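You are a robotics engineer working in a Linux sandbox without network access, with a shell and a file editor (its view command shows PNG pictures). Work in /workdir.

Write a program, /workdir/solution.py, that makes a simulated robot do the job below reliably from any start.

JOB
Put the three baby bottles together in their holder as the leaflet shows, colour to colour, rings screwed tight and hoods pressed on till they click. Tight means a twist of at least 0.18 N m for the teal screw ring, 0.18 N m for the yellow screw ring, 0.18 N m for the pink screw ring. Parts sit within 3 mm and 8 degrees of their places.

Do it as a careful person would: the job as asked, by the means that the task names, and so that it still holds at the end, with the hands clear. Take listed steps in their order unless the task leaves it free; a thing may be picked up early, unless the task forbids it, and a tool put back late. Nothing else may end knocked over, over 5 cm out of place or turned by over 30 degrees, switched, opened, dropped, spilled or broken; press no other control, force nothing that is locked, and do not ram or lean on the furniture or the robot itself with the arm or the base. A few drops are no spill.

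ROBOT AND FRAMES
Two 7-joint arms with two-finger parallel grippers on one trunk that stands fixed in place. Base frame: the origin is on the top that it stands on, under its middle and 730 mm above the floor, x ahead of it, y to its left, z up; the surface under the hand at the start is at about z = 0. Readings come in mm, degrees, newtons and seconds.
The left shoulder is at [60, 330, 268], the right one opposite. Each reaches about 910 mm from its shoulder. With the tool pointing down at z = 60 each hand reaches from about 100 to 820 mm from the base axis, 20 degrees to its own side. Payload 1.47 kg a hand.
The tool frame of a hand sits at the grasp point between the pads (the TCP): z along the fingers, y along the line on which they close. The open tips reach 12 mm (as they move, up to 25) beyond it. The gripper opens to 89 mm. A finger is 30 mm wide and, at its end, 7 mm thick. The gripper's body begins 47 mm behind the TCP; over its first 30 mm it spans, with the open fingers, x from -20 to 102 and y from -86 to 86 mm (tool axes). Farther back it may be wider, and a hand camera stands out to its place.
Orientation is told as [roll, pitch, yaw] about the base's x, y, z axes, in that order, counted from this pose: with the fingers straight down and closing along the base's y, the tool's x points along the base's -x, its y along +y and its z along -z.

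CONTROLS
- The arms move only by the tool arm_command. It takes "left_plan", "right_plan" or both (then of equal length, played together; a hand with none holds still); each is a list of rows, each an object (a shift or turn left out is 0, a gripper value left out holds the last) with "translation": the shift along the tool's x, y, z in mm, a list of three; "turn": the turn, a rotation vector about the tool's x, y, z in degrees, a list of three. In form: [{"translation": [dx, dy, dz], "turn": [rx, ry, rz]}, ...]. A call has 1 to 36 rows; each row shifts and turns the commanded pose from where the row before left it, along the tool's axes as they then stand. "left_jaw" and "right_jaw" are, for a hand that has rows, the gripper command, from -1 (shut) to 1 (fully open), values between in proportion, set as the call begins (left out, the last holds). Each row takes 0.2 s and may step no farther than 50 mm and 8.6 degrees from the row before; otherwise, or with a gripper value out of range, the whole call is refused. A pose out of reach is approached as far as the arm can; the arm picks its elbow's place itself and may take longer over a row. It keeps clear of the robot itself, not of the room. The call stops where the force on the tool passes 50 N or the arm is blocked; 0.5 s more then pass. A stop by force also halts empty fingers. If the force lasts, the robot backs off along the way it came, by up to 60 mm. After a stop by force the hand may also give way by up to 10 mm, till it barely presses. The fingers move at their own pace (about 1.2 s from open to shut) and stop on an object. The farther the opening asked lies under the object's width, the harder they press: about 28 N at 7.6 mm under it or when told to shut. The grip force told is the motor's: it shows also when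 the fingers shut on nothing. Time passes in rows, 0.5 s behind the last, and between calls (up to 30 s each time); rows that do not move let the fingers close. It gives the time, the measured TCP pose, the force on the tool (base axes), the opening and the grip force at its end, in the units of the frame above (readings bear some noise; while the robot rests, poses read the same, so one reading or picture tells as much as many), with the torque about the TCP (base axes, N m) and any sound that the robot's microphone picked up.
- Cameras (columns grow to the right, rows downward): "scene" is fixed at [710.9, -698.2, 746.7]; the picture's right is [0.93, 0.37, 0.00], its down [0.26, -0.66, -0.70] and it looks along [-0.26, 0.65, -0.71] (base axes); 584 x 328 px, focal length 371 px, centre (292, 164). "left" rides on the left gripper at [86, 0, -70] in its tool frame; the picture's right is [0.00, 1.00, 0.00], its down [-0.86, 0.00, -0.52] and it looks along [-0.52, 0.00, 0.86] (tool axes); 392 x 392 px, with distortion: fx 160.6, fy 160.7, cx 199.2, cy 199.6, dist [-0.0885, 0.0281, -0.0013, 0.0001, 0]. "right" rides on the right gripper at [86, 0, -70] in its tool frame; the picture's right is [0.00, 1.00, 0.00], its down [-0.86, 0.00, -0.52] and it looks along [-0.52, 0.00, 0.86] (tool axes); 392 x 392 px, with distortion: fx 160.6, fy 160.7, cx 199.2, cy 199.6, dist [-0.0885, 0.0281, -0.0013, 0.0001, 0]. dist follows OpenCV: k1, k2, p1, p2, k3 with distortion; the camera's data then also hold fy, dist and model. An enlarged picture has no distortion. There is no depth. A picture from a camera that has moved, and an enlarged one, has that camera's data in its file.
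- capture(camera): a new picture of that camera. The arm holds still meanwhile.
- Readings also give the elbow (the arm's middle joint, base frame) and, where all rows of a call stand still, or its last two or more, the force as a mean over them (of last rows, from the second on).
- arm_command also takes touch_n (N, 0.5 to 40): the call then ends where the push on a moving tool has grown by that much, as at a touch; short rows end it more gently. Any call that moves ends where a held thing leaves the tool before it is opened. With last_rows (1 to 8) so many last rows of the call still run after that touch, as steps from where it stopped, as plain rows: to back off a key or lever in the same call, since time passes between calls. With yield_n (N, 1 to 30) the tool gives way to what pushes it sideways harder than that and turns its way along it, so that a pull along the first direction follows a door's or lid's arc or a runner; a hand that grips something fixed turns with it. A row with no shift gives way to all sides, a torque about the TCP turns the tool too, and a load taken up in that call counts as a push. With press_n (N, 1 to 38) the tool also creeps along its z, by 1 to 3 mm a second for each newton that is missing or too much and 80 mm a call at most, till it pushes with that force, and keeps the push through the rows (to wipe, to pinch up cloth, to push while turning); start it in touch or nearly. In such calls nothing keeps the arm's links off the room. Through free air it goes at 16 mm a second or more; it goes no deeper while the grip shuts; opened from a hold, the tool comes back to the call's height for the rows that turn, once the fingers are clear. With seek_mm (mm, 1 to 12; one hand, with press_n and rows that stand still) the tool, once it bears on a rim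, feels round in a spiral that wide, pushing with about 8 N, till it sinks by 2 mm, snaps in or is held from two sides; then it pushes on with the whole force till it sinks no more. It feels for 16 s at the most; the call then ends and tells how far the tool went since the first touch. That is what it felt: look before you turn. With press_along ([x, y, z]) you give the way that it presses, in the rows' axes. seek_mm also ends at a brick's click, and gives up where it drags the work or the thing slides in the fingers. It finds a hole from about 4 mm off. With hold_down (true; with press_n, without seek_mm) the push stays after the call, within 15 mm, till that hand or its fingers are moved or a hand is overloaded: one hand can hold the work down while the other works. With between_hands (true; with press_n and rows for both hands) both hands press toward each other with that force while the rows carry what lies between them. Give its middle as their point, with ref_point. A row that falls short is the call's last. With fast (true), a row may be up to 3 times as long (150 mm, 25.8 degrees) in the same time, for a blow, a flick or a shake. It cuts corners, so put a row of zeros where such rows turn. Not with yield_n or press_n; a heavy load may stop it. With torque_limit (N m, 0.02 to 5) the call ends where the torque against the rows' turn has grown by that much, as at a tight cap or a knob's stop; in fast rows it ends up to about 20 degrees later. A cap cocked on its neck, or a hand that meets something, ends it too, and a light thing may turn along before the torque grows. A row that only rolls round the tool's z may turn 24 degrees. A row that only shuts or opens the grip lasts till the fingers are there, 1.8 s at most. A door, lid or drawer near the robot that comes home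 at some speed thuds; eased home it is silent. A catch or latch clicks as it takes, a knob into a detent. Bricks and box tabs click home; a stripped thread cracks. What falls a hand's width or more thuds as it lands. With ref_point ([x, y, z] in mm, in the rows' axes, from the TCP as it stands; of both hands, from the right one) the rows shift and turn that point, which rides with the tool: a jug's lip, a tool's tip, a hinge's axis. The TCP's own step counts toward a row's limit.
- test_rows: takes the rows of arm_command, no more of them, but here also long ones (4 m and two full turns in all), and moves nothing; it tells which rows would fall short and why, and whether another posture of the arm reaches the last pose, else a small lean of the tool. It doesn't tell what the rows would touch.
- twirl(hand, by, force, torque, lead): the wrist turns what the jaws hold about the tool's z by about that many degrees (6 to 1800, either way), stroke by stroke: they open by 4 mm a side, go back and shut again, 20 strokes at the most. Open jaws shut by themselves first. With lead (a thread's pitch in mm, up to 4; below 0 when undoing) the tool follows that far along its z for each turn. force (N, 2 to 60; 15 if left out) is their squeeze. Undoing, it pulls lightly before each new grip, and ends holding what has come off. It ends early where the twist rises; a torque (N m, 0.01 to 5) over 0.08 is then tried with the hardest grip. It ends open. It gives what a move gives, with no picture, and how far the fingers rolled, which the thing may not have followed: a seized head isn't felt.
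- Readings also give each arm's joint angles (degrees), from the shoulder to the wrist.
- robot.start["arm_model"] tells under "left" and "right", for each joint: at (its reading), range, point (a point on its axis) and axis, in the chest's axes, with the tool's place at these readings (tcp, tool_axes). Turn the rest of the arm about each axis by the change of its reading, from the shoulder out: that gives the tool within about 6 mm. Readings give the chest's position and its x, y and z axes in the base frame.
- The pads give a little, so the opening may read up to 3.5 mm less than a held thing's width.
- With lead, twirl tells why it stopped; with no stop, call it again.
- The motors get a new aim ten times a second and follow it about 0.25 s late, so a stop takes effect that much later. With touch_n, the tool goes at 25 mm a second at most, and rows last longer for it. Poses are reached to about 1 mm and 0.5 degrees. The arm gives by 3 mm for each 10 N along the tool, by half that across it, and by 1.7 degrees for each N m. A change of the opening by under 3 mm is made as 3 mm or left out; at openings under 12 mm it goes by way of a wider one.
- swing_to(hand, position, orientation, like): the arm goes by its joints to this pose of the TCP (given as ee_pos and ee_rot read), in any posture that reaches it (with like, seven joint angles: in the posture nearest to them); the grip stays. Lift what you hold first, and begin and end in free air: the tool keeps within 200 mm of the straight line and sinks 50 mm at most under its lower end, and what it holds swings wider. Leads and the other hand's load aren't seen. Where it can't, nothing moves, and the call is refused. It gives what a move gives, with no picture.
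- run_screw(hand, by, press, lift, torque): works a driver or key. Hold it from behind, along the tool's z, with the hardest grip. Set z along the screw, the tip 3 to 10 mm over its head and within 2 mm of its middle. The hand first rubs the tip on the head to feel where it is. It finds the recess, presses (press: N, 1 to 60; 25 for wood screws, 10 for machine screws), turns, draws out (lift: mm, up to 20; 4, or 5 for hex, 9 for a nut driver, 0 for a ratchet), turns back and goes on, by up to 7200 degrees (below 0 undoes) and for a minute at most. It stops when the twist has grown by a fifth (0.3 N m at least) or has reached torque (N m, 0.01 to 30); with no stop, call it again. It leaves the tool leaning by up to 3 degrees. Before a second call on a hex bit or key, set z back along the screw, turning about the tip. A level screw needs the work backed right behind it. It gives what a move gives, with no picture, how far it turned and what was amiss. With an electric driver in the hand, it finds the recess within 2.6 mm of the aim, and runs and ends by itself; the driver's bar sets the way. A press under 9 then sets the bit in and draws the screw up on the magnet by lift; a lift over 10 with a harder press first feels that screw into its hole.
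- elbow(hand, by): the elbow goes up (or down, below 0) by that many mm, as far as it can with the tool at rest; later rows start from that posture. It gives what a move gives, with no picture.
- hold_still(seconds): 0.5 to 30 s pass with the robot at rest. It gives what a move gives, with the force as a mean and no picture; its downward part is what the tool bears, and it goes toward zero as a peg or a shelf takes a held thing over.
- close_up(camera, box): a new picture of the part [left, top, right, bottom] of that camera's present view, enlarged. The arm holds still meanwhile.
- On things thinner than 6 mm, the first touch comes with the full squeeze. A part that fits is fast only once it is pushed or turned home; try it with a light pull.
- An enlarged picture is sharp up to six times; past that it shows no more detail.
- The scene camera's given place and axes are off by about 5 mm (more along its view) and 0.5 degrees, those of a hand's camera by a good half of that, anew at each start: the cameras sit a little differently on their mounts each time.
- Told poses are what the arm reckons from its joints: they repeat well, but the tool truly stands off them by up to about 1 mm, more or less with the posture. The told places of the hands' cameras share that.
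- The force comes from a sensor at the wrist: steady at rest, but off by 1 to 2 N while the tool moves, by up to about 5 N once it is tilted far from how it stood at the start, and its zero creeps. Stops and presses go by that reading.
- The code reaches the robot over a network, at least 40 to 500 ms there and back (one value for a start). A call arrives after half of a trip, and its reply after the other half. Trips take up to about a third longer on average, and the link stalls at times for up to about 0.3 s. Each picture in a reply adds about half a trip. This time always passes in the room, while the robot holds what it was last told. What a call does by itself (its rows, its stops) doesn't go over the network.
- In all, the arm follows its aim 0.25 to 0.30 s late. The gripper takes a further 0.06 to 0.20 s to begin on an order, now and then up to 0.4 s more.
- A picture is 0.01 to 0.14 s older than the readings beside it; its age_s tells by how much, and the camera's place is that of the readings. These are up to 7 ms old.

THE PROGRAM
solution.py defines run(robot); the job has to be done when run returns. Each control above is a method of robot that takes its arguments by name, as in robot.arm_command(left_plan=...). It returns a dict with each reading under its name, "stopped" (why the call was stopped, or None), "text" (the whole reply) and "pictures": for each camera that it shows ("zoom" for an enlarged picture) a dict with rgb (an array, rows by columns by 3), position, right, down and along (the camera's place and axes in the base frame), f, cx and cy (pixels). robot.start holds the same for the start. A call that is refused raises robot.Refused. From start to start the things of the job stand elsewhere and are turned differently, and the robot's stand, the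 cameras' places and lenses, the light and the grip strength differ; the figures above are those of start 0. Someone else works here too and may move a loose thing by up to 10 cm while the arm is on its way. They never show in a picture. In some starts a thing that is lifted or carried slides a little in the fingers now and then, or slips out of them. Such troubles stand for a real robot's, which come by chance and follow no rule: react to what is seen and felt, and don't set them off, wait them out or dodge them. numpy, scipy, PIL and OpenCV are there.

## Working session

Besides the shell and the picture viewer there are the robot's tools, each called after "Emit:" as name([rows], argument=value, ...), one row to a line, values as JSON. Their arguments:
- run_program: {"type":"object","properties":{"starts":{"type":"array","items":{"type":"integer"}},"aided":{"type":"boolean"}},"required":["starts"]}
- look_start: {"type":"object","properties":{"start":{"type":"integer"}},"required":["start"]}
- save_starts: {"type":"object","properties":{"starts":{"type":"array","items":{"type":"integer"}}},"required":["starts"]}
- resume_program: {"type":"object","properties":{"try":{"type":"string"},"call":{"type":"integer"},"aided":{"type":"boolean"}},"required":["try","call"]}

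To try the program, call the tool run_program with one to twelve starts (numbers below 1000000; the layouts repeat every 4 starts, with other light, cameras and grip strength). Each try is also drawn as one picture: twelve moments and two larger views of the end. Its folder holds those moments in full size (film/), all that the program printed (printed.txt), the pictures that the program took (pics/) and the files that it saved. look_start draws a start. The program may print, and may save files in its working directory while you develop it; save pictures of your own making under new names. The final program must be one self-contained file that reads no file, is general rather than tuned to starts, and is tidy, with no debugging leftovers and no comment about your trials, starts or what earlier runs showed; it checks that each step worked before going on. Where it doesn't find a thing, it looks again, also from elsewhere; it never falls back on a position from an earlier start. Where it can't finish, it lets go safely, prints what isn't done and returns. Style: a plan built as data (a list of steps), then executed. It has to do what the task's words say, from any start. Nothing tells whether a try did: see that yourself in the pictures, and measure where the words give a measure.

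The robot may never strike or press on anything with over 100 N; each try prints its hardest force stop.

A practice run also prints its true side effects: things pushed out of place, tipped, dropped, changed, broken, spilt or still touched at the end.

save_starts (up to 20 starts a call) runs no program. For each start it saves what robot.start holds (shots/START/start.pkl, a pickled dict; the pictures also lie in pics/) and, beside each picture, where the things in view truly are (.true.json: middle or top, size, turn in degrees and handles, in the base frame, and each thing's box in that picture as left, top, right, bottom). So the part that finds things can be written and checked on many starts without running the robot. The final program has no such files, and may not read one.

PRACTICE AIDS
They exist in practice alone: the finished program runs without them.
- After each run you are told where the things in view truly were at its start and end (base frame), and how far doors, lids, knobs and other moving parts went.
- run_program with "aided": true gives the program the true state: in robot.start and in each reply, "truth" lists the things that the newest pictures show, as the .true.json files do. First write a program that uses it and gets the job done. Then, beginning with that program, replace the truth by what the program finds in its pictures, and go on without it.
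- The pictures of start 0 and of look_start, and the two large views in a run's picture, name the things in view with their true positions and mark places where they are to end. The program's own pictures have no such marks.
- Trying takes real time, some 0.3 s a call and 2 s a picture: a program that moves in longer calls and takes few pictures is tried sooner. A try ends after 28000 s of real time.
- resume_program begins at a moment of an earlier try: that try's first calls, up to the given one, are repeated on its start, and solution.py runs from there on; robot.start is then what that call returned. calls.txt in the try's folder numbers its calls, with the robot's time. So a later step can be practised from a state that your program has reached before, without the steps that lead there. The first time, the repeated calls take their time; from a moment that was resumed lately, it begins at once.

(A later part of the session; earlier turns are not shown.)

```bash
cd /workdir; cat src/a_base.py src/b_arm.py
```

```text
"""Puts three vented baby bottles together in their holder.

Lengths are in mm and angles in degrees, in the robot's base frame unless said otherwise.
A pose is a pair (position, axes), with the tool's x, y and z as the columns of axes.
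"""
from collections import Counter, namedtuple
from contextlib import suppress
from copy import copy
from dataclasses import dataclass, field, replace
from functools import cache, cached_property
from itertools import combinations

import cv2
import numpy as np
from scipy.optimize import least_squares, linear_sum_assignment
from scipy.spatial.transform import Rotation

HANDS = ("left", "right")
COLOURS = ("teal", "yellow", "pink")
UP = np.array([0.0, 0.0, 1.0])

BOARD_SIZE, BOARD_TOP = np.array([335.0, 920.0]), 9.0
HOLDER_SIZE, HOLDER_TOP = np.array([260.0, 88.0]), 43.0
HOLE_SPACING = 86.0
LEAFLET_SIZE, LEAFLET_LEAN = np.array([414.0, 305.0]), 28.5
PITCH = 3.0
TWIST_AIMED = 0.27      # N m; half as much again as the job asks for

# radius, height: the part's bulk.  onto: what it is set on.  seat: height of its foot when it is set there.
# entry: how far above that it meets the opening or rim that guides it.  drop: from how far it may be let go.
# grip: height of the grasp point over its foot.  girth: its width there.  wide, shut: jaw openings round it and on it.
Kind = namedtuple("Kind", "radius height onto seat entry drop grip girth wide shut", defaults=[None] * 6)
KINDS = {
    "hole": Kind(44.0, 0.0, None, HOLDER_TOP),
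    "bottle": Kind(26.0, 96.0, "hole", 15.0, 28.0, 10.0, 76.0, 52.0, 70, 43),
    "vent": Kind(20.3, 67.0, "bottle", 50.2, 10.0, 8.0, 84.0, 39.8, 56, 31),
    "nipple": Kind(20.3, 39.0, "vent", 114.5, 4.0, 5.5, 30.0, 30.8, 50, 22),
    "ring": Kind(26.3, 21.0, "nipple", 105.2, 10.0, 2.5, 37.0, 46.5, 64, 37),
    "hood": Kind(27.0, 48.0, "ring", 113.2, 9.0, 2.5, 47.0, 53.5, 70, 42),
}
RING_HOME = 99.7        # height of a ring's foot at the end of its thread


class Trouble(Exception):
    """Something did not go as planned."""


class OutOfReach(Trouble):
    """An arm has gone as far as it can."""


# How far a part has come: a hood is fast once it has clicked, a ring once it is tight.
LOOSE, SET, RUN_DOWN, FAST = range(4)


@dataclass(eq=False)
class Part:
    """A round thing: foot is the middle of its underside, axis points from there to its top."""
    kind: str
    colour: str
    foot: np.ndarray
    axis: np.ndarray = field(default_factory=UP.copy)
    stage: int = LOOSE
    held: bool = False
    lost: bool = False
    squeeze: np.ndarray = field(default_factory=np.eye(3).copy)

    def __str__(self):
        return f"{self.kind} for the {self.colour} bottle" if self.kind in ("vent", "nipple") else f"{self.colour} {self.kind}"

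    @property
    def hue(self):
        """The thin yellow rim of a hole may look as pale as wood."""
        if (self.kind, self.colour) == ("hole", "yellow"):
            return "warm"
        return {"vent": "blue", "nipple": "knob"}.get(self.kind, self.colour)

    @property
    def middle(self):
        return self.foot + self.axis * KINDS[self.kind].height / 2

    @property
    def bulk(self):
        """The middle of what shows most of the part's colour."""
        return self.foot + self.axis * {"bottle": 53.0, "vent": 60.0, "nipple": 14.0}.get(self.kind, KINDS[self.kind].height / 2)

    @property
    def upright(self):
        return slant(self.axis) < 45

    @property
    def lying(self):
        return 45 <= slant(self.axis) < 135

    @property
    def frame(self):
        across = unit(np.cross(self.axis, [0.31, 0.95, 0.02]))
        return self.squeeze @ np.stack([across, np.cross(self.axis, across), self.axis], 1)

    @property
    def bounds(self):
        """Points round the part's foot and top."""
        rim = level(np.arange(0.0, 360.0, 30.0)) * KINDS[self.kind].radius
        return self.to_base(np.vstack([rim, rim + UP * KINDS[self.kind].height]))

    @property
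    def balls(self):
        """Balls (x, y, z, radius) that fill those bounds."""
        kind = KINDS[self.kind]
        rim = level(np.arange(0.0, 360.0, 60.0)) * (kind.radius - 9)
        middles = np.vstack([rim + UP * height for height in np.linspace(8, kind.height - 8, int(kind.height // 20) + 1)])
        return np.pad(self.to_base(middles), ((0, 0), (0, 1)), constant_values=10.0)

    def turned(self, turn):
        """The part, turned about its middle."""
        return replace(self, foot=self.middle + turn @ (self.foot - self.middle), axis=turn @ self.axis)

    def to_base(self, points):
        return self.foot + points @ self.frame.T

    def to_own(self, points):
        return (points - self.foot) @ np.linalg.inv(self.frame).T


# ---------------------------------------------------------------- geometry

def unit(v):
    v = np.asarray(v, float)
    return v / np.maximum(np.linalg.norm(v, axis=-1, keepdims=True), 1e-9)


def wrap(angle):
    return (angle + 180.0) % 360.0 - 180.0


def ramp(x, zero, one):
    return np.clip((x - zero) / (one - zero), 0.0, 1.0)


def lattice(*ranges):
    """All combinations of the values, one to a row."""
    return np.stack(np.meshgrid(*ranges, indexing="ij"), -1).reshape(-1, len(ranges)).astype(float)


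def azimuth(v):
    return np.degrees(np.arctan2(v[..., 1], v[..., 0]))


def level(heading):
    """The level direction with this azimuth."""
    a = np.radians(heading)
    return np.stack([np.cos(a), np.sin(a), 0.0 * a], -1)


def spin(axis, angle):
    return Rotation.from_rotvec(np.multiply.outer(angle, unit(axis)), degrees=True).as_matrix()


def slant(axis):
    """Angle between a direction and the vertical."""
    return float(np.degrees(np.arccos(np.clip(axis[2], -1.0, 1.0))))


def tilted(tilt, count):
    """Directions all round, at this angle to the vertical."""
    return level(np.arange(count) * 360.0 / count) * np.sin(np.radians(tilt)) + UP * np.cos(np.radians(tilt))


def inside(corners, point):
    """How far a point lies inside an outline; below zero it is outside."""
    return cv2.pointPolygonTest(corners, (float(point[0]), float(point[1])), True)


def pointing_down(heading=0.0, lean=0.0):
    """Tool axes with the camera towards heading; a lean swings the wrist over to that side."""
    return spin(UP, heading) @ np.diag([1.0, -1.0, -1.0]) @ spin([0, 1, 0], -lean)


def axes_of(rpy):
    return Rotation.from_euler("xyz", rpy, degrees=True).as_matrix() @ pointing_down(180.0)


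def rpy_of(axes):
    return Rotation.from_matrix(axes @ pointing_down(180.0).T).as_euler("xyz", degrees=True)


def leaflet_frame(place):
    """Middle of the leaflet and its axes (across, up the sheet, out of it).

    Its place is the middle of its lower edge (x, y) and the heading that it faces.
    """
    heading, lean = place[..., 2], np.radians(LEAFLET_LEAN)
    across, rise = level(heading + 90.0), UP * np.cos(lean) - level(heading) * np.sin(lean)
    return place * [1, 1, 0] + 2 * UP + rise * LEAFLET_SIZE[1] / 2, np.stack([across, rise, np.cross(across, rise)], -1)
# ---------------------------------------------------------------- the robot's body

# Rows of balls that fill the links of an arm that points straight up:
# link, first and last middle (ahead, inward, up from the shoulder), radius, count.
LINK_BALLS = [
    (0, (0, 0, -225), (0, 0, -60), 50, 5),
    (1, (0, -2, 0), (0, 45, 0), 49, 2),
    (2, (-19, 92, -19), (-19, 92, 122), 29, 6),
    (2, (19, 92, -19), (19, 92, 122), 29, 6),
    (2, (0, 72, 0), (0, 72, 104), 48, 4),
    (2, (0, 40, 104), (0, 0, 104), 47, 2),
    (2, (0, 0, 140), (0, 0, 200), 44, 3),
    (3, (5, 0, 230), (52, 0, 293), 47, 3),
    (4, (52, -35, 293), (52, -68, 293), 46, 2),
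    (4, (25, -68, 320), (-25, -55, 365), 45, 3),
    (4, (-25, 0, 360), (-25, 0, 460), 45, 4),
    (5, (-25, 0, 490), (-25, -52, 555), 42, 3),
    (5, (-25, -56, 585), (-25, -52, 635), 41, 2),
    (6, (-25, -15, 635), (-25, 22, 635), 43, 2),
    (6, (-52, 14, 628), (-101, 0, 618), 44, 3),
    (6, (-70, 6, 655), (-70, 6, 655), 44, 1),
    (6, (-101, 0, 650), (-101, 0, 720), 43, 3),
]
MAST_BALLS = np.array([(-25, 0, 20, 55)] + [(-25, 0, z, 42) for z in range(70, 800, 45)], float)
FINGER_BALLS, JAW_BALLS = 12, 20


def hand_balls(opening):
    """Balls (x, y, z, radius) that fill a hand, in its tool frame; the fingers come first, then the rest of the jaws."""
    half = opening / 2
    balls = [(x, side * (half + 6), z, 8) for side in (1, -1) for x in (-8, 8) for z in (15, 3, -9)]
    for side in (1, -1):
        balls += [(0, side * (half + 9), -24, 13), (0, side * (half + 24), -38, 13),
                  (0, side * (half + 39), -32 - 0.4 * opening, 11), (0, side * 54, -72, 12)]
    balls += [(0, side * y, z, r) for y, z, r in ((26, -70, 26), (26, -100, 30), (13, -130, 35))
              for side in (-1, 0, 1)]
    balls += [(-44, 0, -92, 21), (-44, 0, -109, 21), (92, 0, -82, 21), (70, 0, -100, 10), (50, 0, -113, 10)]
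    return np.array(balls, float)


def gap_between(a, b):
    """Least gap between two sets of balls (..., count, 4); leading dimensions broadcast."""
    squares = (a[..., :3] ** 2).sum(-1)[..., None] + (b[..., :3] ** 2).sum(-1)[..., None, :]
    squares -= 2 * a[..., :3] @ np.swapaxes(b[..., :3], -1, -2)
    return (np.sqrt(np.maximum(squares, 0)) - a[..., 3, None] - b[..., None, :, 3]).min((-1, -2))


class Arm:
    """Kinematics and bulk of one arm; every method takes many postures at once."""

    def __init__(self, start, hand):
        model = start["arm_model"][hand]
        origin, chest = np.array(start["chest position"]), np.array(start["chest axes"]).T
        self.mirror = -1 if hand == "left" else 1
        self.limits = np.array(model["range"]) + [6, -6]
        self.points = np.array(model["point"]) @ chest.T + origin
        self.axes = unit(np.array(model["axis"]) @ chest.T)
        turns, shifts = (each[0] for each in self.frames(-np.array([model["at"]])))
        self.points = np.einsum("kij,kj->ki", turns[:7], self.points) + shifts[:7]
        self.axes = np.einsum("kij,kj->ki", turns[:7], self.axes)
        self.tcp = turns[7] @ (chest @ model["tcp"] + origin) + shifts[7]
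        self.tool = turns[7] @ chest @ np.array(model["tool_axes"]).T
        self.shoulder = self.points[1]
        rows = [(link, *(self.shoulder + chest @ (middle * [1, self.mirror, 1])), radius)
                for link, first, last, radius, count in LINK_BALLS for middle in np.linspace(first, last, count)]
        self.link_of, self.link_balls = np.array(rows)[:, 0].astype(int), np.array(rows)[:, 1:]

    def frames(self, postures):
        turns, shifts = [np.tile(np.eye(3), (len(postures), 1, 1))], [np.zeros((len(postures), 3))]
        for point, axis, angles in zip(self.points, self.axes, postures.T):
            turn = spin(axis, angles)
            shifts.append(shifts[-1] + np.einsum("nij,nj->ni", turns[-1], point - turn @ point))
            turns.append(turns[-1] @ turn)
        return np.stack(turns, 1), np.stack(shifts, 1)

    def pose(self, posture):
        turns, shifts = self.frames(posture[None])
        return turns[0, 7] @ self.tcp + shifts[0, 7], turns[0, 7] @ self.tool

    def roll_sense(self, posture):
        """The sign of a roll about the tool's z that brings the last joint towards its middle."""
        return -np.copysign(1.0, posture[6] * (self.axes[6] @ self.tool[:, 2]))

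    def solve(self, position, axes, postures, keep_first=False, rounds=25):
        """Moves the postures the least way to the poses; also tells which of them got there."""
        postures = np.array(postures, float)
        for _ in range(rounds):
            turns, shifts = self.frames(postures)
            tcp = turns[:, 7] @ self.tcp + shifts[:, 7]
            twist = Rotation.from_matrix(axes @ np.swapaxes(turns[:, 7] @ self.tool, 1, 2)).as_rotvec()
            error = np.concatenate([(position - tcp) / 300, twist], 1)
            joint_axes = np.einsum("nkij,kj->nki", turns[:, :7], self.axes)
            joint_points = np.einsum("nkij,kj->nki", turns[:, :7], self.points) + shifts[:, :7]
            effect = np.concatenate([np.cross(joint_axes, tcp[:, None] - joint_points) / 300, joint_axes], 2)
            effect[:, 0] *= not keep_first
            step = effect @ np.linalg.solve(np.swapaxes(effect, 1, 2) @ effect + 1e-3 * np.eye(6), error[..., None])
            step = step[..., 0] / np.maximum(1, np.abs(step).max(1) / 0.4)
            postures = np.clip(postures + np.degrees(step), *self.limits.T)
        return postures, np.linalg.norm(error, axis=1) < 0.002

    def reach(self, positions, axes, backward):
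        """Elbow-up postures for the poses, with the first joint set in steps; and the pose of each.

        Backward ones have the shoulder turned the other way round.
        """
        firsts = np.arange(-160.0, 161.0, 20.0) if backward else np.arange(-100.0, 121.0, 10.0)
        index = np.repeat(np.arange(len(positions)), len(firsts))
        positions, axes, firsts = positions[index], axes[index], np.resize(firsts, len(index))
        bearing = azimuth(positions - 200 * axes[:, :, 2] - self.shoulder)
        seeds = np.tile([0.0, -25.0 if backward else 15.0, 0.0, 100.0, 0.0, 70.0, 0.0], (len(index), 1))
        seeds[:, 0], seeds[:, 2] = firsts, wrap(self.mirror * bearing - firsts)
        seeds[:, 6] = -self.mirror * wrap(azimuth(axes[:, :, 1]) + 90 - bearing)
        near = np.abs(wrap(seeds[:, 2] + 180 * backward)) < 75
        if not near.any():
            return seeds[near], index[near]
        postures, reached = self.solve(positions[near], axes[near], seeds[near], keep_first=True)
        reached &= (np.abs(wrap(postures[:, 2] + 180 * backward)) < 80) & (postures[:, 3] > 35) & (postures[:, 5] > 12)
        return postures[reached], index[near][reached]

    def balls(self, postures, hand):
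        """Balls of the links and of the hand (given in the tool frame), in these postures."""
        turns, shifts = self.frames(postures)
        links = np.einsum("nkij,kj->nki", turns[:, self.link_of], self.link_balls[:, :3]) + shifts[:, self.link_of]
        held = np.einsum("nij,kj->nki", turns[:, 7], hand[:, :3] @ self.tool.T + self.tcp) + shifts[:, 7:]
        return tuple(np.concatenate([middles, np.broadcast_to(radii[:, None], (*middles.shape[:2], 1))], 2)
                     for middles, radii in ((links, self.link_balls[:, 3]), (held, hand[:, 3])))


class Bench:
    """What is known to stand on the table; doubt is how far off the leaflet may still be."""

    def __init__(self):
        self.parts = [Part(kind, colour, UP * (HOLDER_TOP if kind == "hole" else BOARD_TOP),
                           stage=SET if kind == "hole" else LOOSE, lost=True) for kind in KINDS for colour in COLOURS]
        self.holes = self.parts[:len(COLOURS)]
        self.stands = []
        self.board = self.leaflet = None
        self.doubt = 0.0

    def find(self, kind, colour):
        return next(part for part in self.parts if (part.kind, part.colour) == (kind, colour))

    def base_of(self, part):
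        return self.find(KINDS[part.kind].onto, part.colour)

    def stack(self, colour):
        """The hole of a colour and what has been set in it, from below."""
        return [part for part in self.parts if part.colour == colour and part.stage > LOOSE]

    def loose(self):
        return [part for part in self.parts if part.stage == LOOSE and not part.lost and not part.held]

    def at(self, spot):
        """The parts that stand over one another at a spot."""
        return [part for part in self.parts if np.linalg.norm((part.middle - spot)[:2]) < 15]

    @property
    def holder(self):
        return np.mean([hole.foot for hole in self.holes], 0)

    @property
    def row(self):
        """Direction of the row of holes."""
        return unit(max((a.foot - b.foot for a, b in combinations(self.holes, 2)), key=np.linalg.norm))

    def carried(self, part, moves):
        """How a part in the holder shifts if that is moved by (x, y, turn)."""
        arm = part.foot - self.holder
        return moves * [1, 1, 0] + spin(UP, moves[..., 2]) @ arm - arm

    def move_holder(self, move):
        for part, shift in [(part, self.carried(part, move)) for part in self.parts if part.stage > LOOSE]:
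            part.foot = part.foot + shift

    def beside_holder(self, points):
        """Level distance of points from the holder."""
        offsets = (points[..., :3] - self.holder) @ np.stack([self.row, np.cross(UP, self.row)], 1)
        return np.linalg.norm(np.maximum(np.abs(offsets) - HOLDER_SIZE / 2, 0), axis=-1)

    def floors(self, spot):
        """Heights at which a thing may rest at a spot."""
        edge, holder = inside(self.board, spot), self.beside_holder(spot)
        return [height for height, possible in ((BOARD_TOP, edge > -15), (0.0, edge < 15), (HOLDER_TOP, holder < 15)) if possible]

    def has_room_for(self, part):
        """A loose part cannot rest inside the holder's body."""
        return part.kind == "hole" or self.beside_holder(part.middle) > 5 or part.bounds[:, 2].min() > HOLDER_TOP - 10

    def may_lean(self, part):
        """Whether a loose part is near anything that it could lean on."""
        kind, middle = KINDS[part.kind], np.r_[part.middle[:2], BOARD_TOP, 0.0][None]
        gap = min(self.gap_to_things(middle), self.gap_to_leaflet(middle), abs(inside(self.board, part.middle)))
        return gap < np.hypot(kind.radius, kind.height / 2) + 15

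    def free_spots(self, near, count=8):
        """Spots on the board with room round them, some way apart, those near a point first."""
        spots = lattice(*(np.arange(low, high, 20.0) for low, high in zip(self.board.min(0), self.board.max(0))), [BOARD_TOP])
        columns, found = self.columns(), []
        room = (np.linalg.norm(spots[:, None, :2] - columns[:, :2], axis=2) - columns[:, 2]).min(1)
        room = np.min([room, self.beside_holder(spots), [1.4 * inside(self.board, spot) for spot in spots]], 0)
        merits = np.minimum(room, 110) - 0.06 * np.linalg.norm(spots - near, axis=1)
        for index in np.argsort(-merits):
            if room[index] > 50 and all(np.linalg.norm(spots[index] - spot) > 70 for spot in found):
                found.append(spots[index])
        return found[:count]

    def columns(self, ignore=()):
        """Upright cylinders (x, y, radius, top) that cover the things."""
        rows = [(x, y, 11.0, 55.0) for x, y in self.stands]
        for part in self.parts:
            if not (part.held or part.lost or part in ignore):
                kind, rise = KINDS[part.kind], abs(part.axis[2])
                spread = np.sqrt(max(0.0, 1 - rise ** 2))
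                rows.append((*part.middle[:2], kind.radius + spread * kind.height / 2,
                             part.middle[2] + rise * kind.height / 2 + spread * kind.radius))
        return np.array(rows or [(0.0, 0.0, 0.0, 0.0)])

    def top_near(self, a, b, within, ignore=()):
        """Height of the tallest thing that stands near the line from a to b."""
        columns = self.columns(ignore)
        along, offsets = (b - a)[:2], columns[:, :2] - a[:2]
        share = np.clip(offsets @ along / max(along @ along, 1.0), 0, 1)
        near = np.linalg.norm(offsets - share[:, None] * along, axis=1) < within + columns[:, 2]
        return columns[near, 3].max(initial=BOARD_TOP)

    def gap_to_things(self, balls, ignore=()):
        columns = self.columns(ignore)
        beside = np.hypot(balls[..., 0, None] - columns[:, 0], balls[..., 1, None] - columns[:, 1]) - columns[:, 2]
        above = balls[..., 2, None] - columns[:, 3]
        if not any(hole in ignore for hole in self.holes):
            beside = np.concatenate([beside, self.beside_holder(balls)[..., None]], -1)
            above = np.concatenate([above, balls[..., 2, None] - HOLDER_TOP], -1)
        return (np.hypot(np.maximum(beside, 0), np.maximum(above, 0)) - balls[..., 3, None]).min((-1, -2))

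    def gap_to_leaflet(self, balls):
        middle, axes = leaflet_frame(self.leaflet)
        beyond = np.abs((balls[..., :3] - middle) @ axes) - [*LEAFLET_SIZE / 2, 2.0]
        return (np.linalg.norm(np.maximum(beyond, 0), axis=-1) - balls[..., 3]).min(-1) - self.doubt
```

```bash
cd /workdir; cat src/c_motion.py
```

```text
# ---------------------------------------------------------------- moving

# A way to do something with a hand: the poses that it passes and its posture at each.
Way = namedtuple("Way", "hand poses postures merit")
# A part in the jaws, with its foot and axis in the tool frame.
Hold = namedtuple("Hold", "part foot axis")

ENOUGH_ROOM = 22.0


def hold_of(part, pose):
    """How a part lies in jaws that shut on it in this pose."""
    position, axes = pose
    return Hold(part, (part.foot - position) @ axes, part.axis @ axes)


class Hands:
    """Commands the arms, and keeps them clear of the things, the leaflet and each other."""

    def __init__(self, robot, bench):
        self.robot, self.bench, self.reading = robot, bench, robot.start
        self.arms = {hand: Arm(robot.start, hand) for hand in HANDS}
        self.aim = {hand: self.pose(hand) for hand in HANDS}
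        self.holds = dict.fromkeys(HANDS)
        self.sounds = []
        self.begun, self.failed = [], []    # last poses: of the way last begun, and of those that led to trouble

    def pose(self, hand):
        return np.array(self.reading[f"{hand}_ee_pos"], float), axes_of(self.reading[f"{hand}_ee_rot"])

    def posture(self, hand):
        return np.array(self.reading[f"{hand}_joint angles"], float)

    def opening(self, hand):
        return self.reading[f"{hand}_grip_width"]

    def grips(self, hand):
        """Whether the jaws bear on something."""
        return self.reading[f"{hand}_grasp_force"] > 2.5 and self.opening(hand) > 3

    def force(self, hand):
        return np.array(self.reading[f"{hand}_wrist_force"], float)

    def moment(self, hand):
        return np.array(self.reading[f"{hand}_moment"], float)

    def held(self, hand):
        """The part that a hand holds, brought up to date with the hand's pose."""
        (position, axes), hold = self.pose(hand), self.holds[hand]
        squeeze = min(1.0, self.opening(hand) / KINDS[hold.part.kind].girth)
        hold.part.foot, hold.part.axis = position + axes @ hold.foot, axes @ hold.axis
        hold.part.squeeze = np.eye(3) + np.outer(axes[:, 1], axes[:, 1]) * (squeeze - 1)
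        return hold.part

    @staticmethod
    def other(hand):
        return HANDS[1 - HANDS.index(hand)]

    # Commands.

    def take_reading(self, reply):
        self.reading = reply
        if reply.get("heard"):
            self.sounds.append(str(reply["heard"]))
        return reply["stopped"]

    def move(self, hand, poses, opening=None, touch=None, step=45.0, turn=8.0, rest=0):
        """Straight through the poses; None in place of a pose waits for a row. Tells whether it touched."""
        rows, (position, axes) = [], self.aim[hand]
        for pose in list(poses) + [None] * rest:
            target, target_axes = pose or (position, axes)
            twist = Rotation.from_matrix(axes.T @ target_axes).as_rotvec(degrees=True)
            most = turn if np.hypot(*twist[:2]) < 0.02 else 8.0
            count = int(max(1, np.ceil(np.linalg.norm(target - position) / step),
                            np.ceil(np.linalg.norm(twist) / most - 1e-6)))
            shift, twist = (target - position) / count, twist / count
            for _ in range(count):
                row = {"translation": (axes.T @ shift).tolist(), "turn": twist.tolist()}
                position, axes = position + shift, axes @ Rotation.from_rotvec(twist, degrees=True).as_matrix()
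                rows.append((row, (position, axes)))
        options = {} if touch is None else {"touch_n": touch}
        if opening is not None:
            options[f"{hand}_jaw"] = float(np.clip(opening / 44.5 - 1, -1, 1))
        for first in range(0, len(rows), 36):
            batch = rows[first:first + 36]
            stopped = self.take_reading(self.robot.arm_command(**{f"{hand}_plan": [row for row, _ in batch]}, **options))
            if stopped or "out of reach" in self.reading["text"]:
                self.aim[hand] = self.pose(hand)
                if stopped and "as much as was asked" in stopped:
                    return True
                if stopped:
                    raise Trouble(f"the {hand} hand stopped: {stopped}")
                raise OutOfReach(f"the {hand} arm does not reach that far")
            self.aim[hand] = batch[-1][1]
        return False

    def bearing_side(self, hand):
        """The side on which the foot of a held part bears, felt under a light push. Ends just clear of it."""
        self.move(hand, [self.shifted(hand, -2.2 * UP)], rest=2)
        force, moment, lever = self.force(hand), self.moment(hand), self.held(hand).foot - self.pose(hand)[0]
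        self.move(hand, [self.shifted(hand, 4.5 * UP)], rest=2)
        return unit(np.cross(UP, 1000 * (moment - self.moment(hand)) - np.cross(lever, force - self.force(hand))))

    def grip(self, hand, opening):
        """Sets the jaws, and waits on if they have neither got there nor met a thing."""
        with suppress(Trouble):
            self.move(hand, [None], opening)
        short = opening - self.opening(hand)
        if short > 3 or short < -3 and not self.grips(hand):
            self.move(hand, [], opening, rest=4)

    def take(self, hand, part, pose):
        self.holds[hand], part.held = hold_of(part, pose), True

    def disown(self, hand):
        """Notes that a hand holds its part no more."""
        part = self.held(hand)
        self.holds[hand], part.held, part.squeeze = None, False, np.eye(3)

    def shifted(self, hand, shift):
        position, axes = self.aim[hand]
        return position + shift, axes

    def settle(self, hand, pose, within, tries=3):
        """Corrects the level position of a free hand until it reads within that distance of the pose."""
        for _ in range(tries):
            error = (pose[0] - self.pose(hand)[0]) * [1, 1, 0]
            if np.linalg.norm(error) < within:
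                break
            self.move(hand, [self.shifted(hand, error if np.linalg.norm(error) > 1.2 else 0.7 * error)])

    def rise(self, hand, height):
        """Straight up to this height, or as near to it as the arm reaches."""
        if height > self.aim[hand][0][2] + 1:
            with suppress(OutOfReach):
                self.move(hand, [self.shifted(hand, UP * (height - self.aim[hand][0][2]))])

    def swing(self, hand, posture, pose=None):
        position, axes = pose or self.arms[hand].pose(posture)
        try:
            stopped = self.take_reading(self.robot.swing_to(
                hand=hand, position=position.tolist(), orientation=rpy_of(axes).tolist(), like=posture.tolist()))
        except self.robot.Refused as refusal:
            if np.abs(posture - self.posture(hand)).max() < 40:
                raise Trouble(f"the {hand} arm found no way: {refusal}") from None
            self.swing(hand, (posture + self.posture(hand)) / 2)
            return self.swing(hand, posture, pose)
        self.aim[hand] = self.pose(hand) if stopped else (position, axes)
        if stopped:
            raise Trouble(f"the {hand} hand stopped: {stopped}")

    # Room.

    def bulk(self, hand, opening=None, hold=None):
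        """Balls of a hand and of what it holds, in its tool frame."""
        hold = hold or self.holds[hand]
        balls = hand_balls(self.opening(hand) if opening is None else opening)
        if hold is None:
            return balls
        return np.vstack([balls, Part(hold.part.kind, hold.part.colour, hold.foot, hold.axis).balls])

    def body(self, hand, postures=None, bulk=None):
        postures = self.posture(hand)[None] if postures is None else postures
        return np.concatenate(self.arms[hand].balls(postures, self.bulk(hand) if bulk is None else bulk), 1)

    def room(self, hand, postures, bulk, ignore=(), others=None, spare=0.0):
        """For each posture, by how much its tightest gap passes the margin for such a gap."""
        arm = self.arms[hand]
        links, held = arm.balls(postures, bulk)
        moving = np.concatenate([links[:, arm.link_of > 0], held], 1)
        outer = np.concatenate([links[:, arm.link_of > 4], held], 1)
        solid = np.concatenate([links[:, arm.link_of > 2], held[:, FINGER_BALLS:len(hand_balls(0))]], 1)
        others = self.body(self.other(hand))[0] if others is None else others
        return np.min([
            self.bench.gap_to_things(outer, ignore) - 3 - spare,
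            self.bench.gap_to_leaflet(links[:, arm.link_of > 0]) - 17,
            self.bench.gap_to_leaflet(held) - 9 - spare,
            (solid[..., 2] - solid[..., 3]).min(1) - BOARD_TOP - 6,
            (held[..., 2] - held[..., 3]).min(1) - (BOARD_TOP + spare if spare else -ENOUGH_ROOM),
            gap_between(moving, MAST_BALLS) - 10,
            gap_between(moving, others) - 15,
            gap_between(outer, links[:, arm.link_of < 3]) - 20,
        ], 0)

    def swing_room(self, hand, postures):
        """Gap between shoulder and leaflet, if a swing ends with the first joint somewhat off the one asked."""
        arm, gaps = self.arms[hand], []
        off = np.outer(4 + 26 / (1 + np.abs(postures[:, 1]) / 1.5), [1, 0, -1, 0, 0, 0, 0])
        for share in (-1, -0.5, 0.5, 1):
            links, _ = arm.balls(postures + share * off, np.zeros((1, 4)))
            gaps.append(self.bench.gap_to_leaflet(links[:, (arm.link_of == 1) | (arm.link_of == 2)]))
        return np.min(gaps, 0) - 7

    def pedestal(self, hand):
        arm = self.arms[hand]
        return arm.link_balls[arm.link_of == 0]

    def ways(self, hand, choices, bulk, ignore=(), origin=None, bonus=None, backward=False):
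        """Ranks the choices, each a list of poses to pass in straight moves, with all their postures.

        Of the other arm only the base counts here, because the rest of it can be moved away.
        """
        arm = self.arms[hand]
        positions = np.array([[pose[0] for pose in poses] for poses in choices])
        axes = np.array([[pose[1] for pose in poses] for poses in choices])
        postures, index = arm.reach(positions[:, 0], axes[:, 0], backward)
        chain, room = [], self.swing_room(hand, postures) if len(index) else np.zeros(0)
        for k in range(positions.shape[1]):
            if k and len(index):
                postures, reached = arm.solve(positions[index, k], axes[index, k], postures, rounds=10)
                room[~reached | (postures[:, 3] < 30)] = -np.inf
            if len(index):
                room = np.minimum(room, self.room(hand, postures, bulk, ignore, self.pedestal(self.other(hand))))
            chain = [each[room > 0] for each in chain + [postures]]
            postures, index, room = chain[-1], index[room > 0], room[room > 0]
        if not len(index) and not backward:
            return self.ways(hand, choices, bulk, ignore, origin, bonus, backward=True)
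        chain = np.stack(chain, 1)
        origin = self.posture(hand) if origin is None else origin
        merit = (np.minimum(room, ENOUGH_ROOM) + 0.05 * np.minimum(room, 60)
                 - 0.03 * np.abs(chain[:, 0] - origin).max(1) - 0.04 * np.abs(chain[:, :, 2]).max(1)
                 - 0.3 * np.maximum(np.abs(chain[:, :, 6]).max(1) - 130, 0)
                 - 0.3 * np.maximum(50 - chain[:, :, 3].min(1), 0) - 60 * backward)
        for position, turn in self.failed:
            merit -= 16 * ((np.abs(positions[index, -1] - position).max(1) < 12) & (np.abs(axes[index, -1] - turn).max((1, 2)) < 0.6))
        if bonus is not None:
            merit += np.asarray(bonus)[index]
        return [Way(hand, choices[index[i]], chain[i], merit[i]) for i in np.argsort(-merit)]

    # Routes.

    @staticmethod
    def between(a, b):
        return np.linspace(a, b, int(np.abs(b - a).max() / 2.5) + 2)

    def route(self, hand, goal, others=None):
        """Postures to swing through, the last being the goal; None if there is no free route."""
        return self.route_with(4.0, hand, goal, others) or self.route_with(-4.0, hand, goal, others)

    def route_with(self, least, hand, goal, others):
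        """A route that has this much room, or nearly as much as its ends."""
        arm, start, bulk = self.arms[hand], self.posture(hand), self.bulk(hand)
        least = min(least, self.room(hand, np.array([start, goal]), bulk, others=others, spare=10.0).min() - 3.0)

        def free(a, b):
            return self.room(hand, self.between(a, b), bulk, others=others, spare=10.0).min() > least

        def raised(posture, height):
            position, axes = arm.pose(posture)
            if position[2] > height - 10:
                return posture
            higher, reached = arm.solve(np.r_[position[:2], height], axes, posture[None], keep_first=True)
            return higher[0] if reached[0] and self.swing_room(hand, higher)[0] > 0 else posture

        if free(start, goal):
            return [goal]
        for height in (170, 220, 280, 350, 430):
            first, last = raised(start, height), raised(goal, height)
            for stops in ([first], [last], [first, last]):
                path = [start] + [stop for stop in stops if stop is not start and stop is not goal] + [goal]
                if len(path) > 2 and all(free(a, b) for a, b in zip(path, path[1:])):
                    return path[1:]
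        random = np.random.default_rng(0)
        for height in (280, 430):
            first, last = raised(start, height), raised(goal, height)
            scatter = random.normal(size=(300, 7)) * [35, 25, 35, 25, 15, 20, 50]
            detours = np.clip((first + last) / 2 + scatter, *arm.limits.T)
            detours = detours[(self.room(hand, detours, bulk, others=others, spare=10.0) > 10)
                              & (self.swing_room(hand, detours) > 10)]
            lengths = np.linalg.norm(detours - first, axis=1) + np.linalg.norm(detours - last, axis=1)
            for detour in detours[np.argsort(lengths)[:50]]:
                path = [start, detour, goal]
                if not free(start, detour):
                    path.insert(1, first)
                if not free(detour, goal):
                    path.insert(-1, last)
                if all(free(a, b) for a, b in zip(path, path[1:])):
                    return path[1:]
        return None

    def follow(self, hand, route, pose=None):
        for posture in route[:-1]:
            self.swing(hand, posture)
        self.swing(hand, route[-1], pose)

    def go(self, hand, posture, pose=None):
        """Goes to a posture while the other arm stays where it is."""
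        route = self.route(hand, posture)
        if route is None:
            raise Trouble(f"the {hand} arm has no free way")
        self.follow(hand, route, pose)

    def stand_aside(self, hand, swept):
        """Takes an arm away from the balls that the other arm is about to sweep; tells whether it is clear of them."""
        gap = gap_between(self.body(hand)[0, len(self.pedestal(hand)):], swept)
        if gap > 45:
            return True
        rests = np.array([(first, lean, bearing - first, bend, 0, 180 - bend - lean, self.posture(hand)[6])
                          for first in range(-120, 100, 15) for bearing in range(-100, 31, 20)
                          for lean, bend in ((12, 85), (-20, 110)) if abs(bearing - first) < 130], float)
        rests[:, 6] = np.clip(rests[:, 6], -100, 100)
        bodies = self.body(hand, rests)[:, len(self.pedestal(hand)):]
        away = np.array([gap_between(body, swept) for body in bodies])
        room = np.minimum(self.room(hand, rests, self.bulk(hand), spare=10.0), self.swing_room(hand, rests))
        least = min(0.0, self.room(hand, self.posture(hand)[None], self.bulk(hand), spare=10.0)[0] - 1)
        merit = (np.minimum(away, 45) + 0.2 * np.minimum(away, 200) + np.minimum(room, ENOUGH_ROOM)
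                 - 0.1 * np.abs(rests - self.posture(hand)).max(1) - 0.06 * np.abs(rests[:, 2]))
        for i in np.argsort(-merit)[:12]:
            route = self.route(hand, rests[i]) if room[i] > least and away[i] > 15 else None
            if route:
                self.follow(hand, route)
                return True
        return gap > 15

    def begin(self, ways, bulk=None):
        """Goes to the first pose of the best of the ways that can be got to; gives that way."""
        self.begun = [way.poses[-1] for way in ways[:1]]
        for way in ways[:6] + ways[6::len(ways) // 10 + 1]:
            hand, other = way.hand, self.other(way.hand)
            route = self.route(hand, way.postures[0], self.pedestal(other))
            if route is None:
                continue
            path = [self.posture(hand), *route, *way.postures[1:]]
            passed = np.vstack([self.between(a, b)[::-4] for a, b in zip(path, path[1:])])
            if self.stand_aside(other, self.body(hand, passed, bulk).reshape(-1, 4)):
                self.begun = [way.poses[-1]]
                self.follow(hand, route, way.poses[0])
                return way
        raise Trouble("no free way was found")
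```

```bash
cd /workdir; sed -n 1,290p src/e_steps.py
```

```text
# ---------------------------------------------------------------- the steps

FINGER_REACH = 25.0
PINCH_DEPTH = 19.0      # the pads bear on a part this far beyond the grasp point
LEANS = (-55.0, 35.0)   # how far a hand can lean either way with its fingers at the board
SQUARE_HOLD = 28.0      # a part that tips more than this in the jaws is put down and taken again
SKIRT = 11.0            # where the pads bear on a ring that is not upright
STEM = (22.0, 26, 1)    # a vent's stem: where the pads bear on it, and the jaw openings round it and on it

# Tool axes to choose from; how far from a part's foot the pads bear; jaw openings round it and on it.
Grasp = namedtuple("Grasp", "axes along wide shut")
# Ways to pick a part by a grasp or, without one, to nudge it.
Approach = namedtuple("Approach", "merit part grasp ways")
FAIR_MERIT = -25.0


def useful_grasps(part):
    """Grasps that bring a part nearer to standing on its seat, the handiest first."""
    kind = KINDS[part.kind]
    usual = kind.grip - PINCH_DEPTH, kind.wide, kind.shut
    if part.upright:
        tilt = Rotation.align_vectors([part.axis], [UP])[0].as_matrix()
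        return [Grasp([tilt @ pointing_down(heading, lean) for heading in HEADINGS], *usual) for lean in (0, 12, -12, 24, -24)]
    tops, where = [azimuth(part.axis)], (SKIRT, *usual[1:]) if part.kind == "ring" else usual
    if not part.lying:
        tops, where = HEADINGS, STEM if part.kind == "vent" else where
    return [Grasp([pointing_down(top + 180 * (lean < 0), lean) for top in tops], *where) for lean in (*LEANS, -45.0)]


def other_grasps(part):
    """Grasps that will only do to move a part to where there is more room."""
    kind = KINDS[part.kind]

    def grasp(turns, leans, where):
        headings = azimuth(part.axis) + np.array(turns) if part.lying else HEADINGS
        return Grasp([pointing_down(heading, lean) for heading in headings for lean in leans], *where)

    leans = (0, 15, -15, 30, -30, -45)
    spots = {"bottle": [48, 20, 72], "vent": [62] if part.lying else [], "nipple": [8]}.get(part.kind, [kind.height / 2])
    grasps = [grasp((0, 180), leans, (along, 2 * kind.radius + 11, kind.shut)) for along in spots]
    if part.kind == "vent":
        grasps.append(grasp((0, 180), leans[:3], STEM))
    if part.kind not in ("bottle", "nipple") and part.lying:
        length = kind.height + kind.radius * abs(part.axis[2])
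        grasps.append(grasp((90, 270), leans, (kind.height / 2, length + 14, kind.height - 10)))
    return grasps


class Assembler:
    """Does the steps of the plan. Each raises Trouble if it fails, and may be begun again after recover."""

    def __init__(self, robot):
        self.bench = Bench()
        self.hands = Hands(robot, self.bench)
        self.eyes = Eyes(robot, self.hands, self.bench)
        self.surveyed = False
        self.offers = 0     # how often the part in the hand has been brought to its seat

    # Ways to come at things from above.

    def from_above(self, spot, end, below):
        """Poses to look at a spot, to stand over it and to end at it; the hand's load hangs so far below it."""
        position, axes = end
        out = unit(axes[:, 0] * [1, 1, 0])
        back = position - out * max(52.0, axes @ [86.0, 0.0, -70.0] @ out - 34)
        height = max(self.bench.top_near(spot, spot, 110) + 22 + below, position[2] + 20)
        return [(np.r_[back[:2], height], axes), (np.r_[position[:2], height], axes), end]

    def picking(self, part, axes, along):
        pinch = part.foot + part.axis * along
        position = pinch - PINCH_DEPTH * axes[:, 2]
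        below = np.abs(axes[2]) @ [15.0, KINDS[part.kind].radius, FINGER_REACH]
        floors = [height for side in (1, -1) for height in self.bench.floors(pinch + side * KINDS[part.kind].radius * axes[:, 1])]
        floor = max((height for height in floors if height < part.bounds[:, 2].min() + 12), default=0.0)
        position[2] = max(position[2], floor + below + 3)
        return self.from_above(part.middle, (position, axes), below + 25 * (not part.upright))

    def bringing(self, hold, part, axes):
        """Poses to bring a held part to the pose given by part."""
        position = part.foot - axes @ hold.foot
        return self.from_above(part.middle, (position, axes), max(position[2] - part.bounds[:, 2].min(), FINGER_REACH))

    def seating(self, hold, heading):
        """Poses to stand a held part on its seat, with the hand's camera towards heading."""
        part, axes = hold.part, pointing_down(heading) @ Rotation.align_vectors([-UP], [hold.axis])[0].as_matrix()
        return self.bringing(hold, replace(part, foot=np.r_[self.bench.base_of(part).foot[:2], KINDS[part.kind].seat], axis=UP), axes)

    @staticmethod
    def can_seat(hold):
        """A vent cannot stand on the board, so it goes to its bottle even if it is held aslant, but by its head."""
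        if hold.part.kind == "vent":
            return slant(-hold.axis) < 50 and np.linalg.norm(hold.foot - PINCH_DEPTH * UP) > 45
        return slant(-hold.axis) < SQUARE_HOLD

    def ways_to_seat(self, hand, hold, origin=None):
        choices = [self.seating(hold, heading) for heading in HEADINGS]
        bulk = self.hands.bulk(hand, KINDS[hold.part.kind].wide, hold)
        return self.hands.ways(hand, choices, bulk, [hold.part, *self.bench.stack(hold.part.colour)], origin)

    def ways_to_put_down(self, hand, hold, origin=None):
        """Ways to set a held part on a free spot: upright if the hand can lean so, or else on its side or its top."""
        part, leans = hold.part, np.arange(LEANS[0], LEANS[1] + 1)
        slants = np.array([slant(pointing_down(0, lean) @ hold.axis) for lean in leans])
        for rest in [0.0] * (part.kind != "vent") + [LYING[part.kind][0], 180.0]:
            misses = np.abs(slants - rest) + 0.05 * np.abs(leans)
            if misses.min() < SQUARE_HOLD:
                break
        choices = [self.bringing(hold, resting(part, axes @ hold.axis, spot + UP), axes)
                   for axes in (pointing_down(heading, leans[misses.argmin()]) for heading in HEADINGS[::2])
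                   for spot in self.bench.free_spots(part.middle)]
        bulk = self.hands.bulk(hand, KINDS[part.kind].wide, hold)
        return self.hands.ways(hand, choices, bulk, [part], origin) if choices else []

    def ways_to_pick(self, part, grasps):
        """The best way to pick a part by one of the grasps, judged by the room there and further on; None if there is none."""
        options = []
        for rank, grasp in enumerate(grasps):
            choices = [self.picking(part, axes, grasp.along) for axes in grasp.axes]
            heights = np.array([poses[-1][0][2] for poses in choices])
            for hand in HANDS:
                picks = self.hands.ways(hand, choices, hand_balls(grasp.wide), [part, *self.bench.at(part.middle)],
                                        bonus=heights.min() - heights)
                if picks:
                    hold = hold_of(part, picks[0].poses[-1])
                    onward = (self.ways_to_seat if self.can_seat(hold) else self.ways_to_put_down)(hand, hold, picks[0].postures[0])
                    reach = np.linalg.norm((part.foot - self.hands.arms[hand].shoulder)[:2])
                    options += [Approach(picks[0].merit + way.merit - 0.02 * abs(reach - 400) - 4 * rank, part, grasp, picks)
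                                for way in onward[:1]]
            if any(option.merit > 12 for option in options):
                break
        return max(options, key=lambda option: option.merit, default=None)

    def ways_to_nudge(self, part):
        """The best way to push a part with shut fingers to where it has more room; None if there is none."""
        bench, strokes, choices, gains = self.bench, np.arange(0.0, 150.0, 10.0), [], []
        for course in HEADINGS:
            shifts = np.outer(strokes, level(course))
            balls = part.balls + np.pad(shifts, ((0, 0), (0, 1)))[:, None]
            gaps = np.min([bench.gap_to_things(balls, [part]), bench.gap_to_leaflet(balls),
                           [inside(bench.board, part.middle + shift) for shift in shifts]], 0)
            merits = np.where(np.minimum.accumulate(gaps) > min(gaps[0], 5) - 3, np.minimum(gaps, 40) - gaps[0] - 0.1 * strokes, 0)
            if merits.max() < 5:
                continue
            touched = part.bulk - level(course) * ((part.bulk - part.bounds) @ level(course)).max()
            for heading, lean in lattice(course + np.arange(0, 360, 45), (0, 25, -25)):
                axes = pointing_down(heading, lean)
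                tips = np.r_[touched[:2], max(part.middle[2] - 10, BOARD_TOP + 3) + 15 * abs(axes[2, 0])]
                start = tips - 22 * level(course) - FINGER_REACH * axes[:, 2]
                push = np.linspace(start, start + shifts[merits.argmax()] + 10 * level(course), 4)[1:]
                choices.append(self.from_above(part.middle, (start, axes), FINGER_REACH) + [(stop, axes) for stop in push])
                gains.append(0.5 * merits.max())
        ways = [way for hand in HANDS if choices for way in self.hands.ways(hand, choices, hand_balls(0), [part], bonus=gains)]
        ways.sort(key=lambda way: -way.merit)
        return Approach(ways[0].merit, part, None, ways) if ways else None

    def approaches(self, part):
        """How to get at a part, the most direct first: what is hemmed in is first moved, or else its neighbours are."""
        yield self.ways_to_pick(part, useful_grasps(part))
        yield self.ways_to_pick(part, other_grasps(part))
        for other in sorted(self.bench.loose(), key=lambda other: np.linalg.norm(other.middle - part.middle))[1:]:
            if np.linalg.norm(other.middle - part.middle) < 85 and not (other.kind == "vent" and other.upright):
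                yield self.ways_to_pick(other, useful_grasps(other)) or self.ways_to_pick(other, other_grasps(other))
        yield self.ways_to_nudge(part)

    def choose_approach(self, part):
        options = []
        for option in filter(None, self.approaches(part)):
            if option.merit > FAIR_MERIT:
                return option
            options.append(option)
        if not options:
            part.lost = True
            raise Trouble(f"neither hand can get at the {part}")
        return max(options, key=lambda option: option.merit)

    # Fitting a part.

    def pick(self, part, grasp, ways):
        hands, way = self.hands, self.hands.begin(ways)
        hand, axes, before = way.hand, way.poses[0][1], azimuth(part.axis)
        self.eyes.confirm(hand, part)
        if part.lying:
            axes = spin(UP, azimuth(part.axis) - before) @ axes
        _, above, pose = self.picking(part, axes, grasp.along)
        hands.move(hand, [above], grasp.wide)
        if hands.move(hand, [pose], touch=5, step=10):
            if hands.pose(hand)[0][2] > pose[0][2] + 4:
                part.lost = True
                raise Trouble(f"the fingers met something at the {part}")
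            hands.move(hand, [hands.shifted(hand, 4 * UP)])
        if part.upright:
            self.eyes.confirm(hand, part, within=4.0)
        pose = np.r_[self.picking(part, axes, grasp.along)[-1][0][:2], hands.aim[hand][0][2]], axes
        hands.settle(hand, pose, 1.0, tries=1)
        hands.grip(hand, grasp.shut)
        if not hands.grips(hand):
            part.lost = True
            raise Trouble(f"the fingers did not shut on the {part}")
        hands.take(hand, part, pose)
        self.offers = 0
        lift = self.bench.top_near(part.foot, part.foot, 110) + 30 - part.bounds[:, 2].min()
        hands.rise(hand, pose[0][2] + max(lift, 40))
        return hand

    def nudge(self, part, ways):
        hands, way = self.hands, self.hands.begin(ways)
        hands.grip(way.hand, 0)
        hands.move(way.hand, way.poses[1:2])
        part.lost = True
        if not hands.move(way.hand, way.poses[2:3], touch=4, step=10):
            hands.move(way.hand, way.poses[-1:], touch=7, step=5)
        part.foot = part.foot + (hands.pose(way.hand)[0] - way.poses[2][0]) * [1, 1, 0]
        hands.move(way.hand, [hands.shifted(way.hand, 5 * unit(way.poses[2][0] - way.poses[-1][0]))])
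        hands.rise(way.hand, way.poses[1][0][2])
        hands.grip(way.hand, 60)

    def check_hold(self, hand):
        """Tells whether the part in the jaws can go to its seat as it is held."""
        seen = self.hands.grips(hand) and self.eyes.measure_hold(hand)
        if not self.hands.grips(hand):
            raise Trouble(f"the {self.hands.holds[hand].part} has slipped out of the fingers")
        return seen and self.can_seat(self.hands.holds[hand])

    def let_go(self, hand):
        hands, part = self.hands, self.hands.holds[hand].part
        hands.disown(hand)
        hands.grip(hand, max(KINDS[part.kind].wide, hands.opening(hand) + 14))
        hands.rise(hand, part.bounds[:, 2].max() + FINGER_REACH + 25)

    def handiest(self, hold, ways):
        """Of the ways to put a held part down, those first after which it can be taken to some use."""
        alike = {}
        for way in ways:
            alike.setdefault(id(way.poses), []).append(way)
        for group in list(alike.values())[:40]:
            position, axes = group[0].poses[-1]
            part = replace(hold.part, foot=position + axes @ hold.foot, axis=axes @ hold.axis, squeeze=np.eye(3))
            if part.upright or self.ways_to_pick(part, useful_grasps(part)):
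                return group[:4] + ways
        return ways

    def put_down(self, hand):
        """Sets what a hand holds on a free spot, and sees how it has come to rest."""
        hands, part, hold = self.hands, self.hands.held(hand), self.hands.holds[hand]
        position, axes = hands.begin(self.handiest(hold, self.ways_to_put_down(hand, hold))).poses[-1]
        hands.move(hand, [(np.r_[position[:2], hands.aim[hand][0][2]], axes)])
        if not hands.move(hand, [(position + 25 * UP, axes)], touch=4, step=10):
            hands.move(hand, [(position - 12 * UP, axes)], touch=3, step=3)
        self.let_go(hand)
        part.lost = True
        self.eyes.examine(part, part)

    def ease_on(self, hand):
        """Lowers a held part onto its seat; where it catches on a rim, it is shifted off that."""
        hands, part = self.hands, self.hands.held(hand)
        kind, goes_inside = KINDS[part.kind], part.kind in ("bottle", "vent")
        for catches in range(8):
            hands.move(hand, [hands.shifted(hand, UP * (kind.seat - 4 - hands.held(hand).foot[2]))], touch=3, step=3)
            low_enough = kind.seat + kind.drop + 0.2 * catches
            if hands.held(hand).foot[2] > low_enough and catches % 3 == 1:
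                self.eyes.measure_hold(hand)
            if hands.held(hand).foot[2] < low_enough:
                return
            side = hands.bearing_side(hand)
            hands.move(hand, [hands.shifted(hand, side * (-1.2 if goes_inside else 1.2))])
        raise Trouble(f"the {part} does not go onto the {self.bench.base_of(part)}")

    def place(self, hand):
        hands, part = self.hands, self.hands.holds[hand].part
        kind, base = KINDS[part.kind], self.bench.base_of(part)
        heading = azimuth(hands.begin(self.ways_to_seat(hand, hands.holds[hand])).poses[0][1][:, 1]) + 90
        self.eyes.confirm(hand, base)
        hands.move(hand, [self.seating(hands.holds[hand], heading)[1]])
        if not self.check_hold(hand):
            raise Trouble(f"the {part} has shifted in the fingers")
        _, above, (position, axes) = self.seating(hands.holds[hand], heading)
        near = position + UP * (kind.entry + 6), axes
        hands.move(hand, [above])
        self.offers += 1
        if hands.move(hand, [near], touch=5, step=10):
            raise Trouble(f"the {part} met something over the {base}")
        hands.settle(hand, near, 0.5)
        self.ease_on(hand)
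        self.let_go(hand)
        if self.eyes.seat_height(hand, part) is None:
            raise Trouble(f"the {part} does not sit in its place")

    def fit(self, part):
        """Brings a part to its seat; one that is not held squarely, or will not go on, is put down to be taken anew."""
        hand = next((hand for hand in HANDS if self.hands.holds[hand]), None)
```

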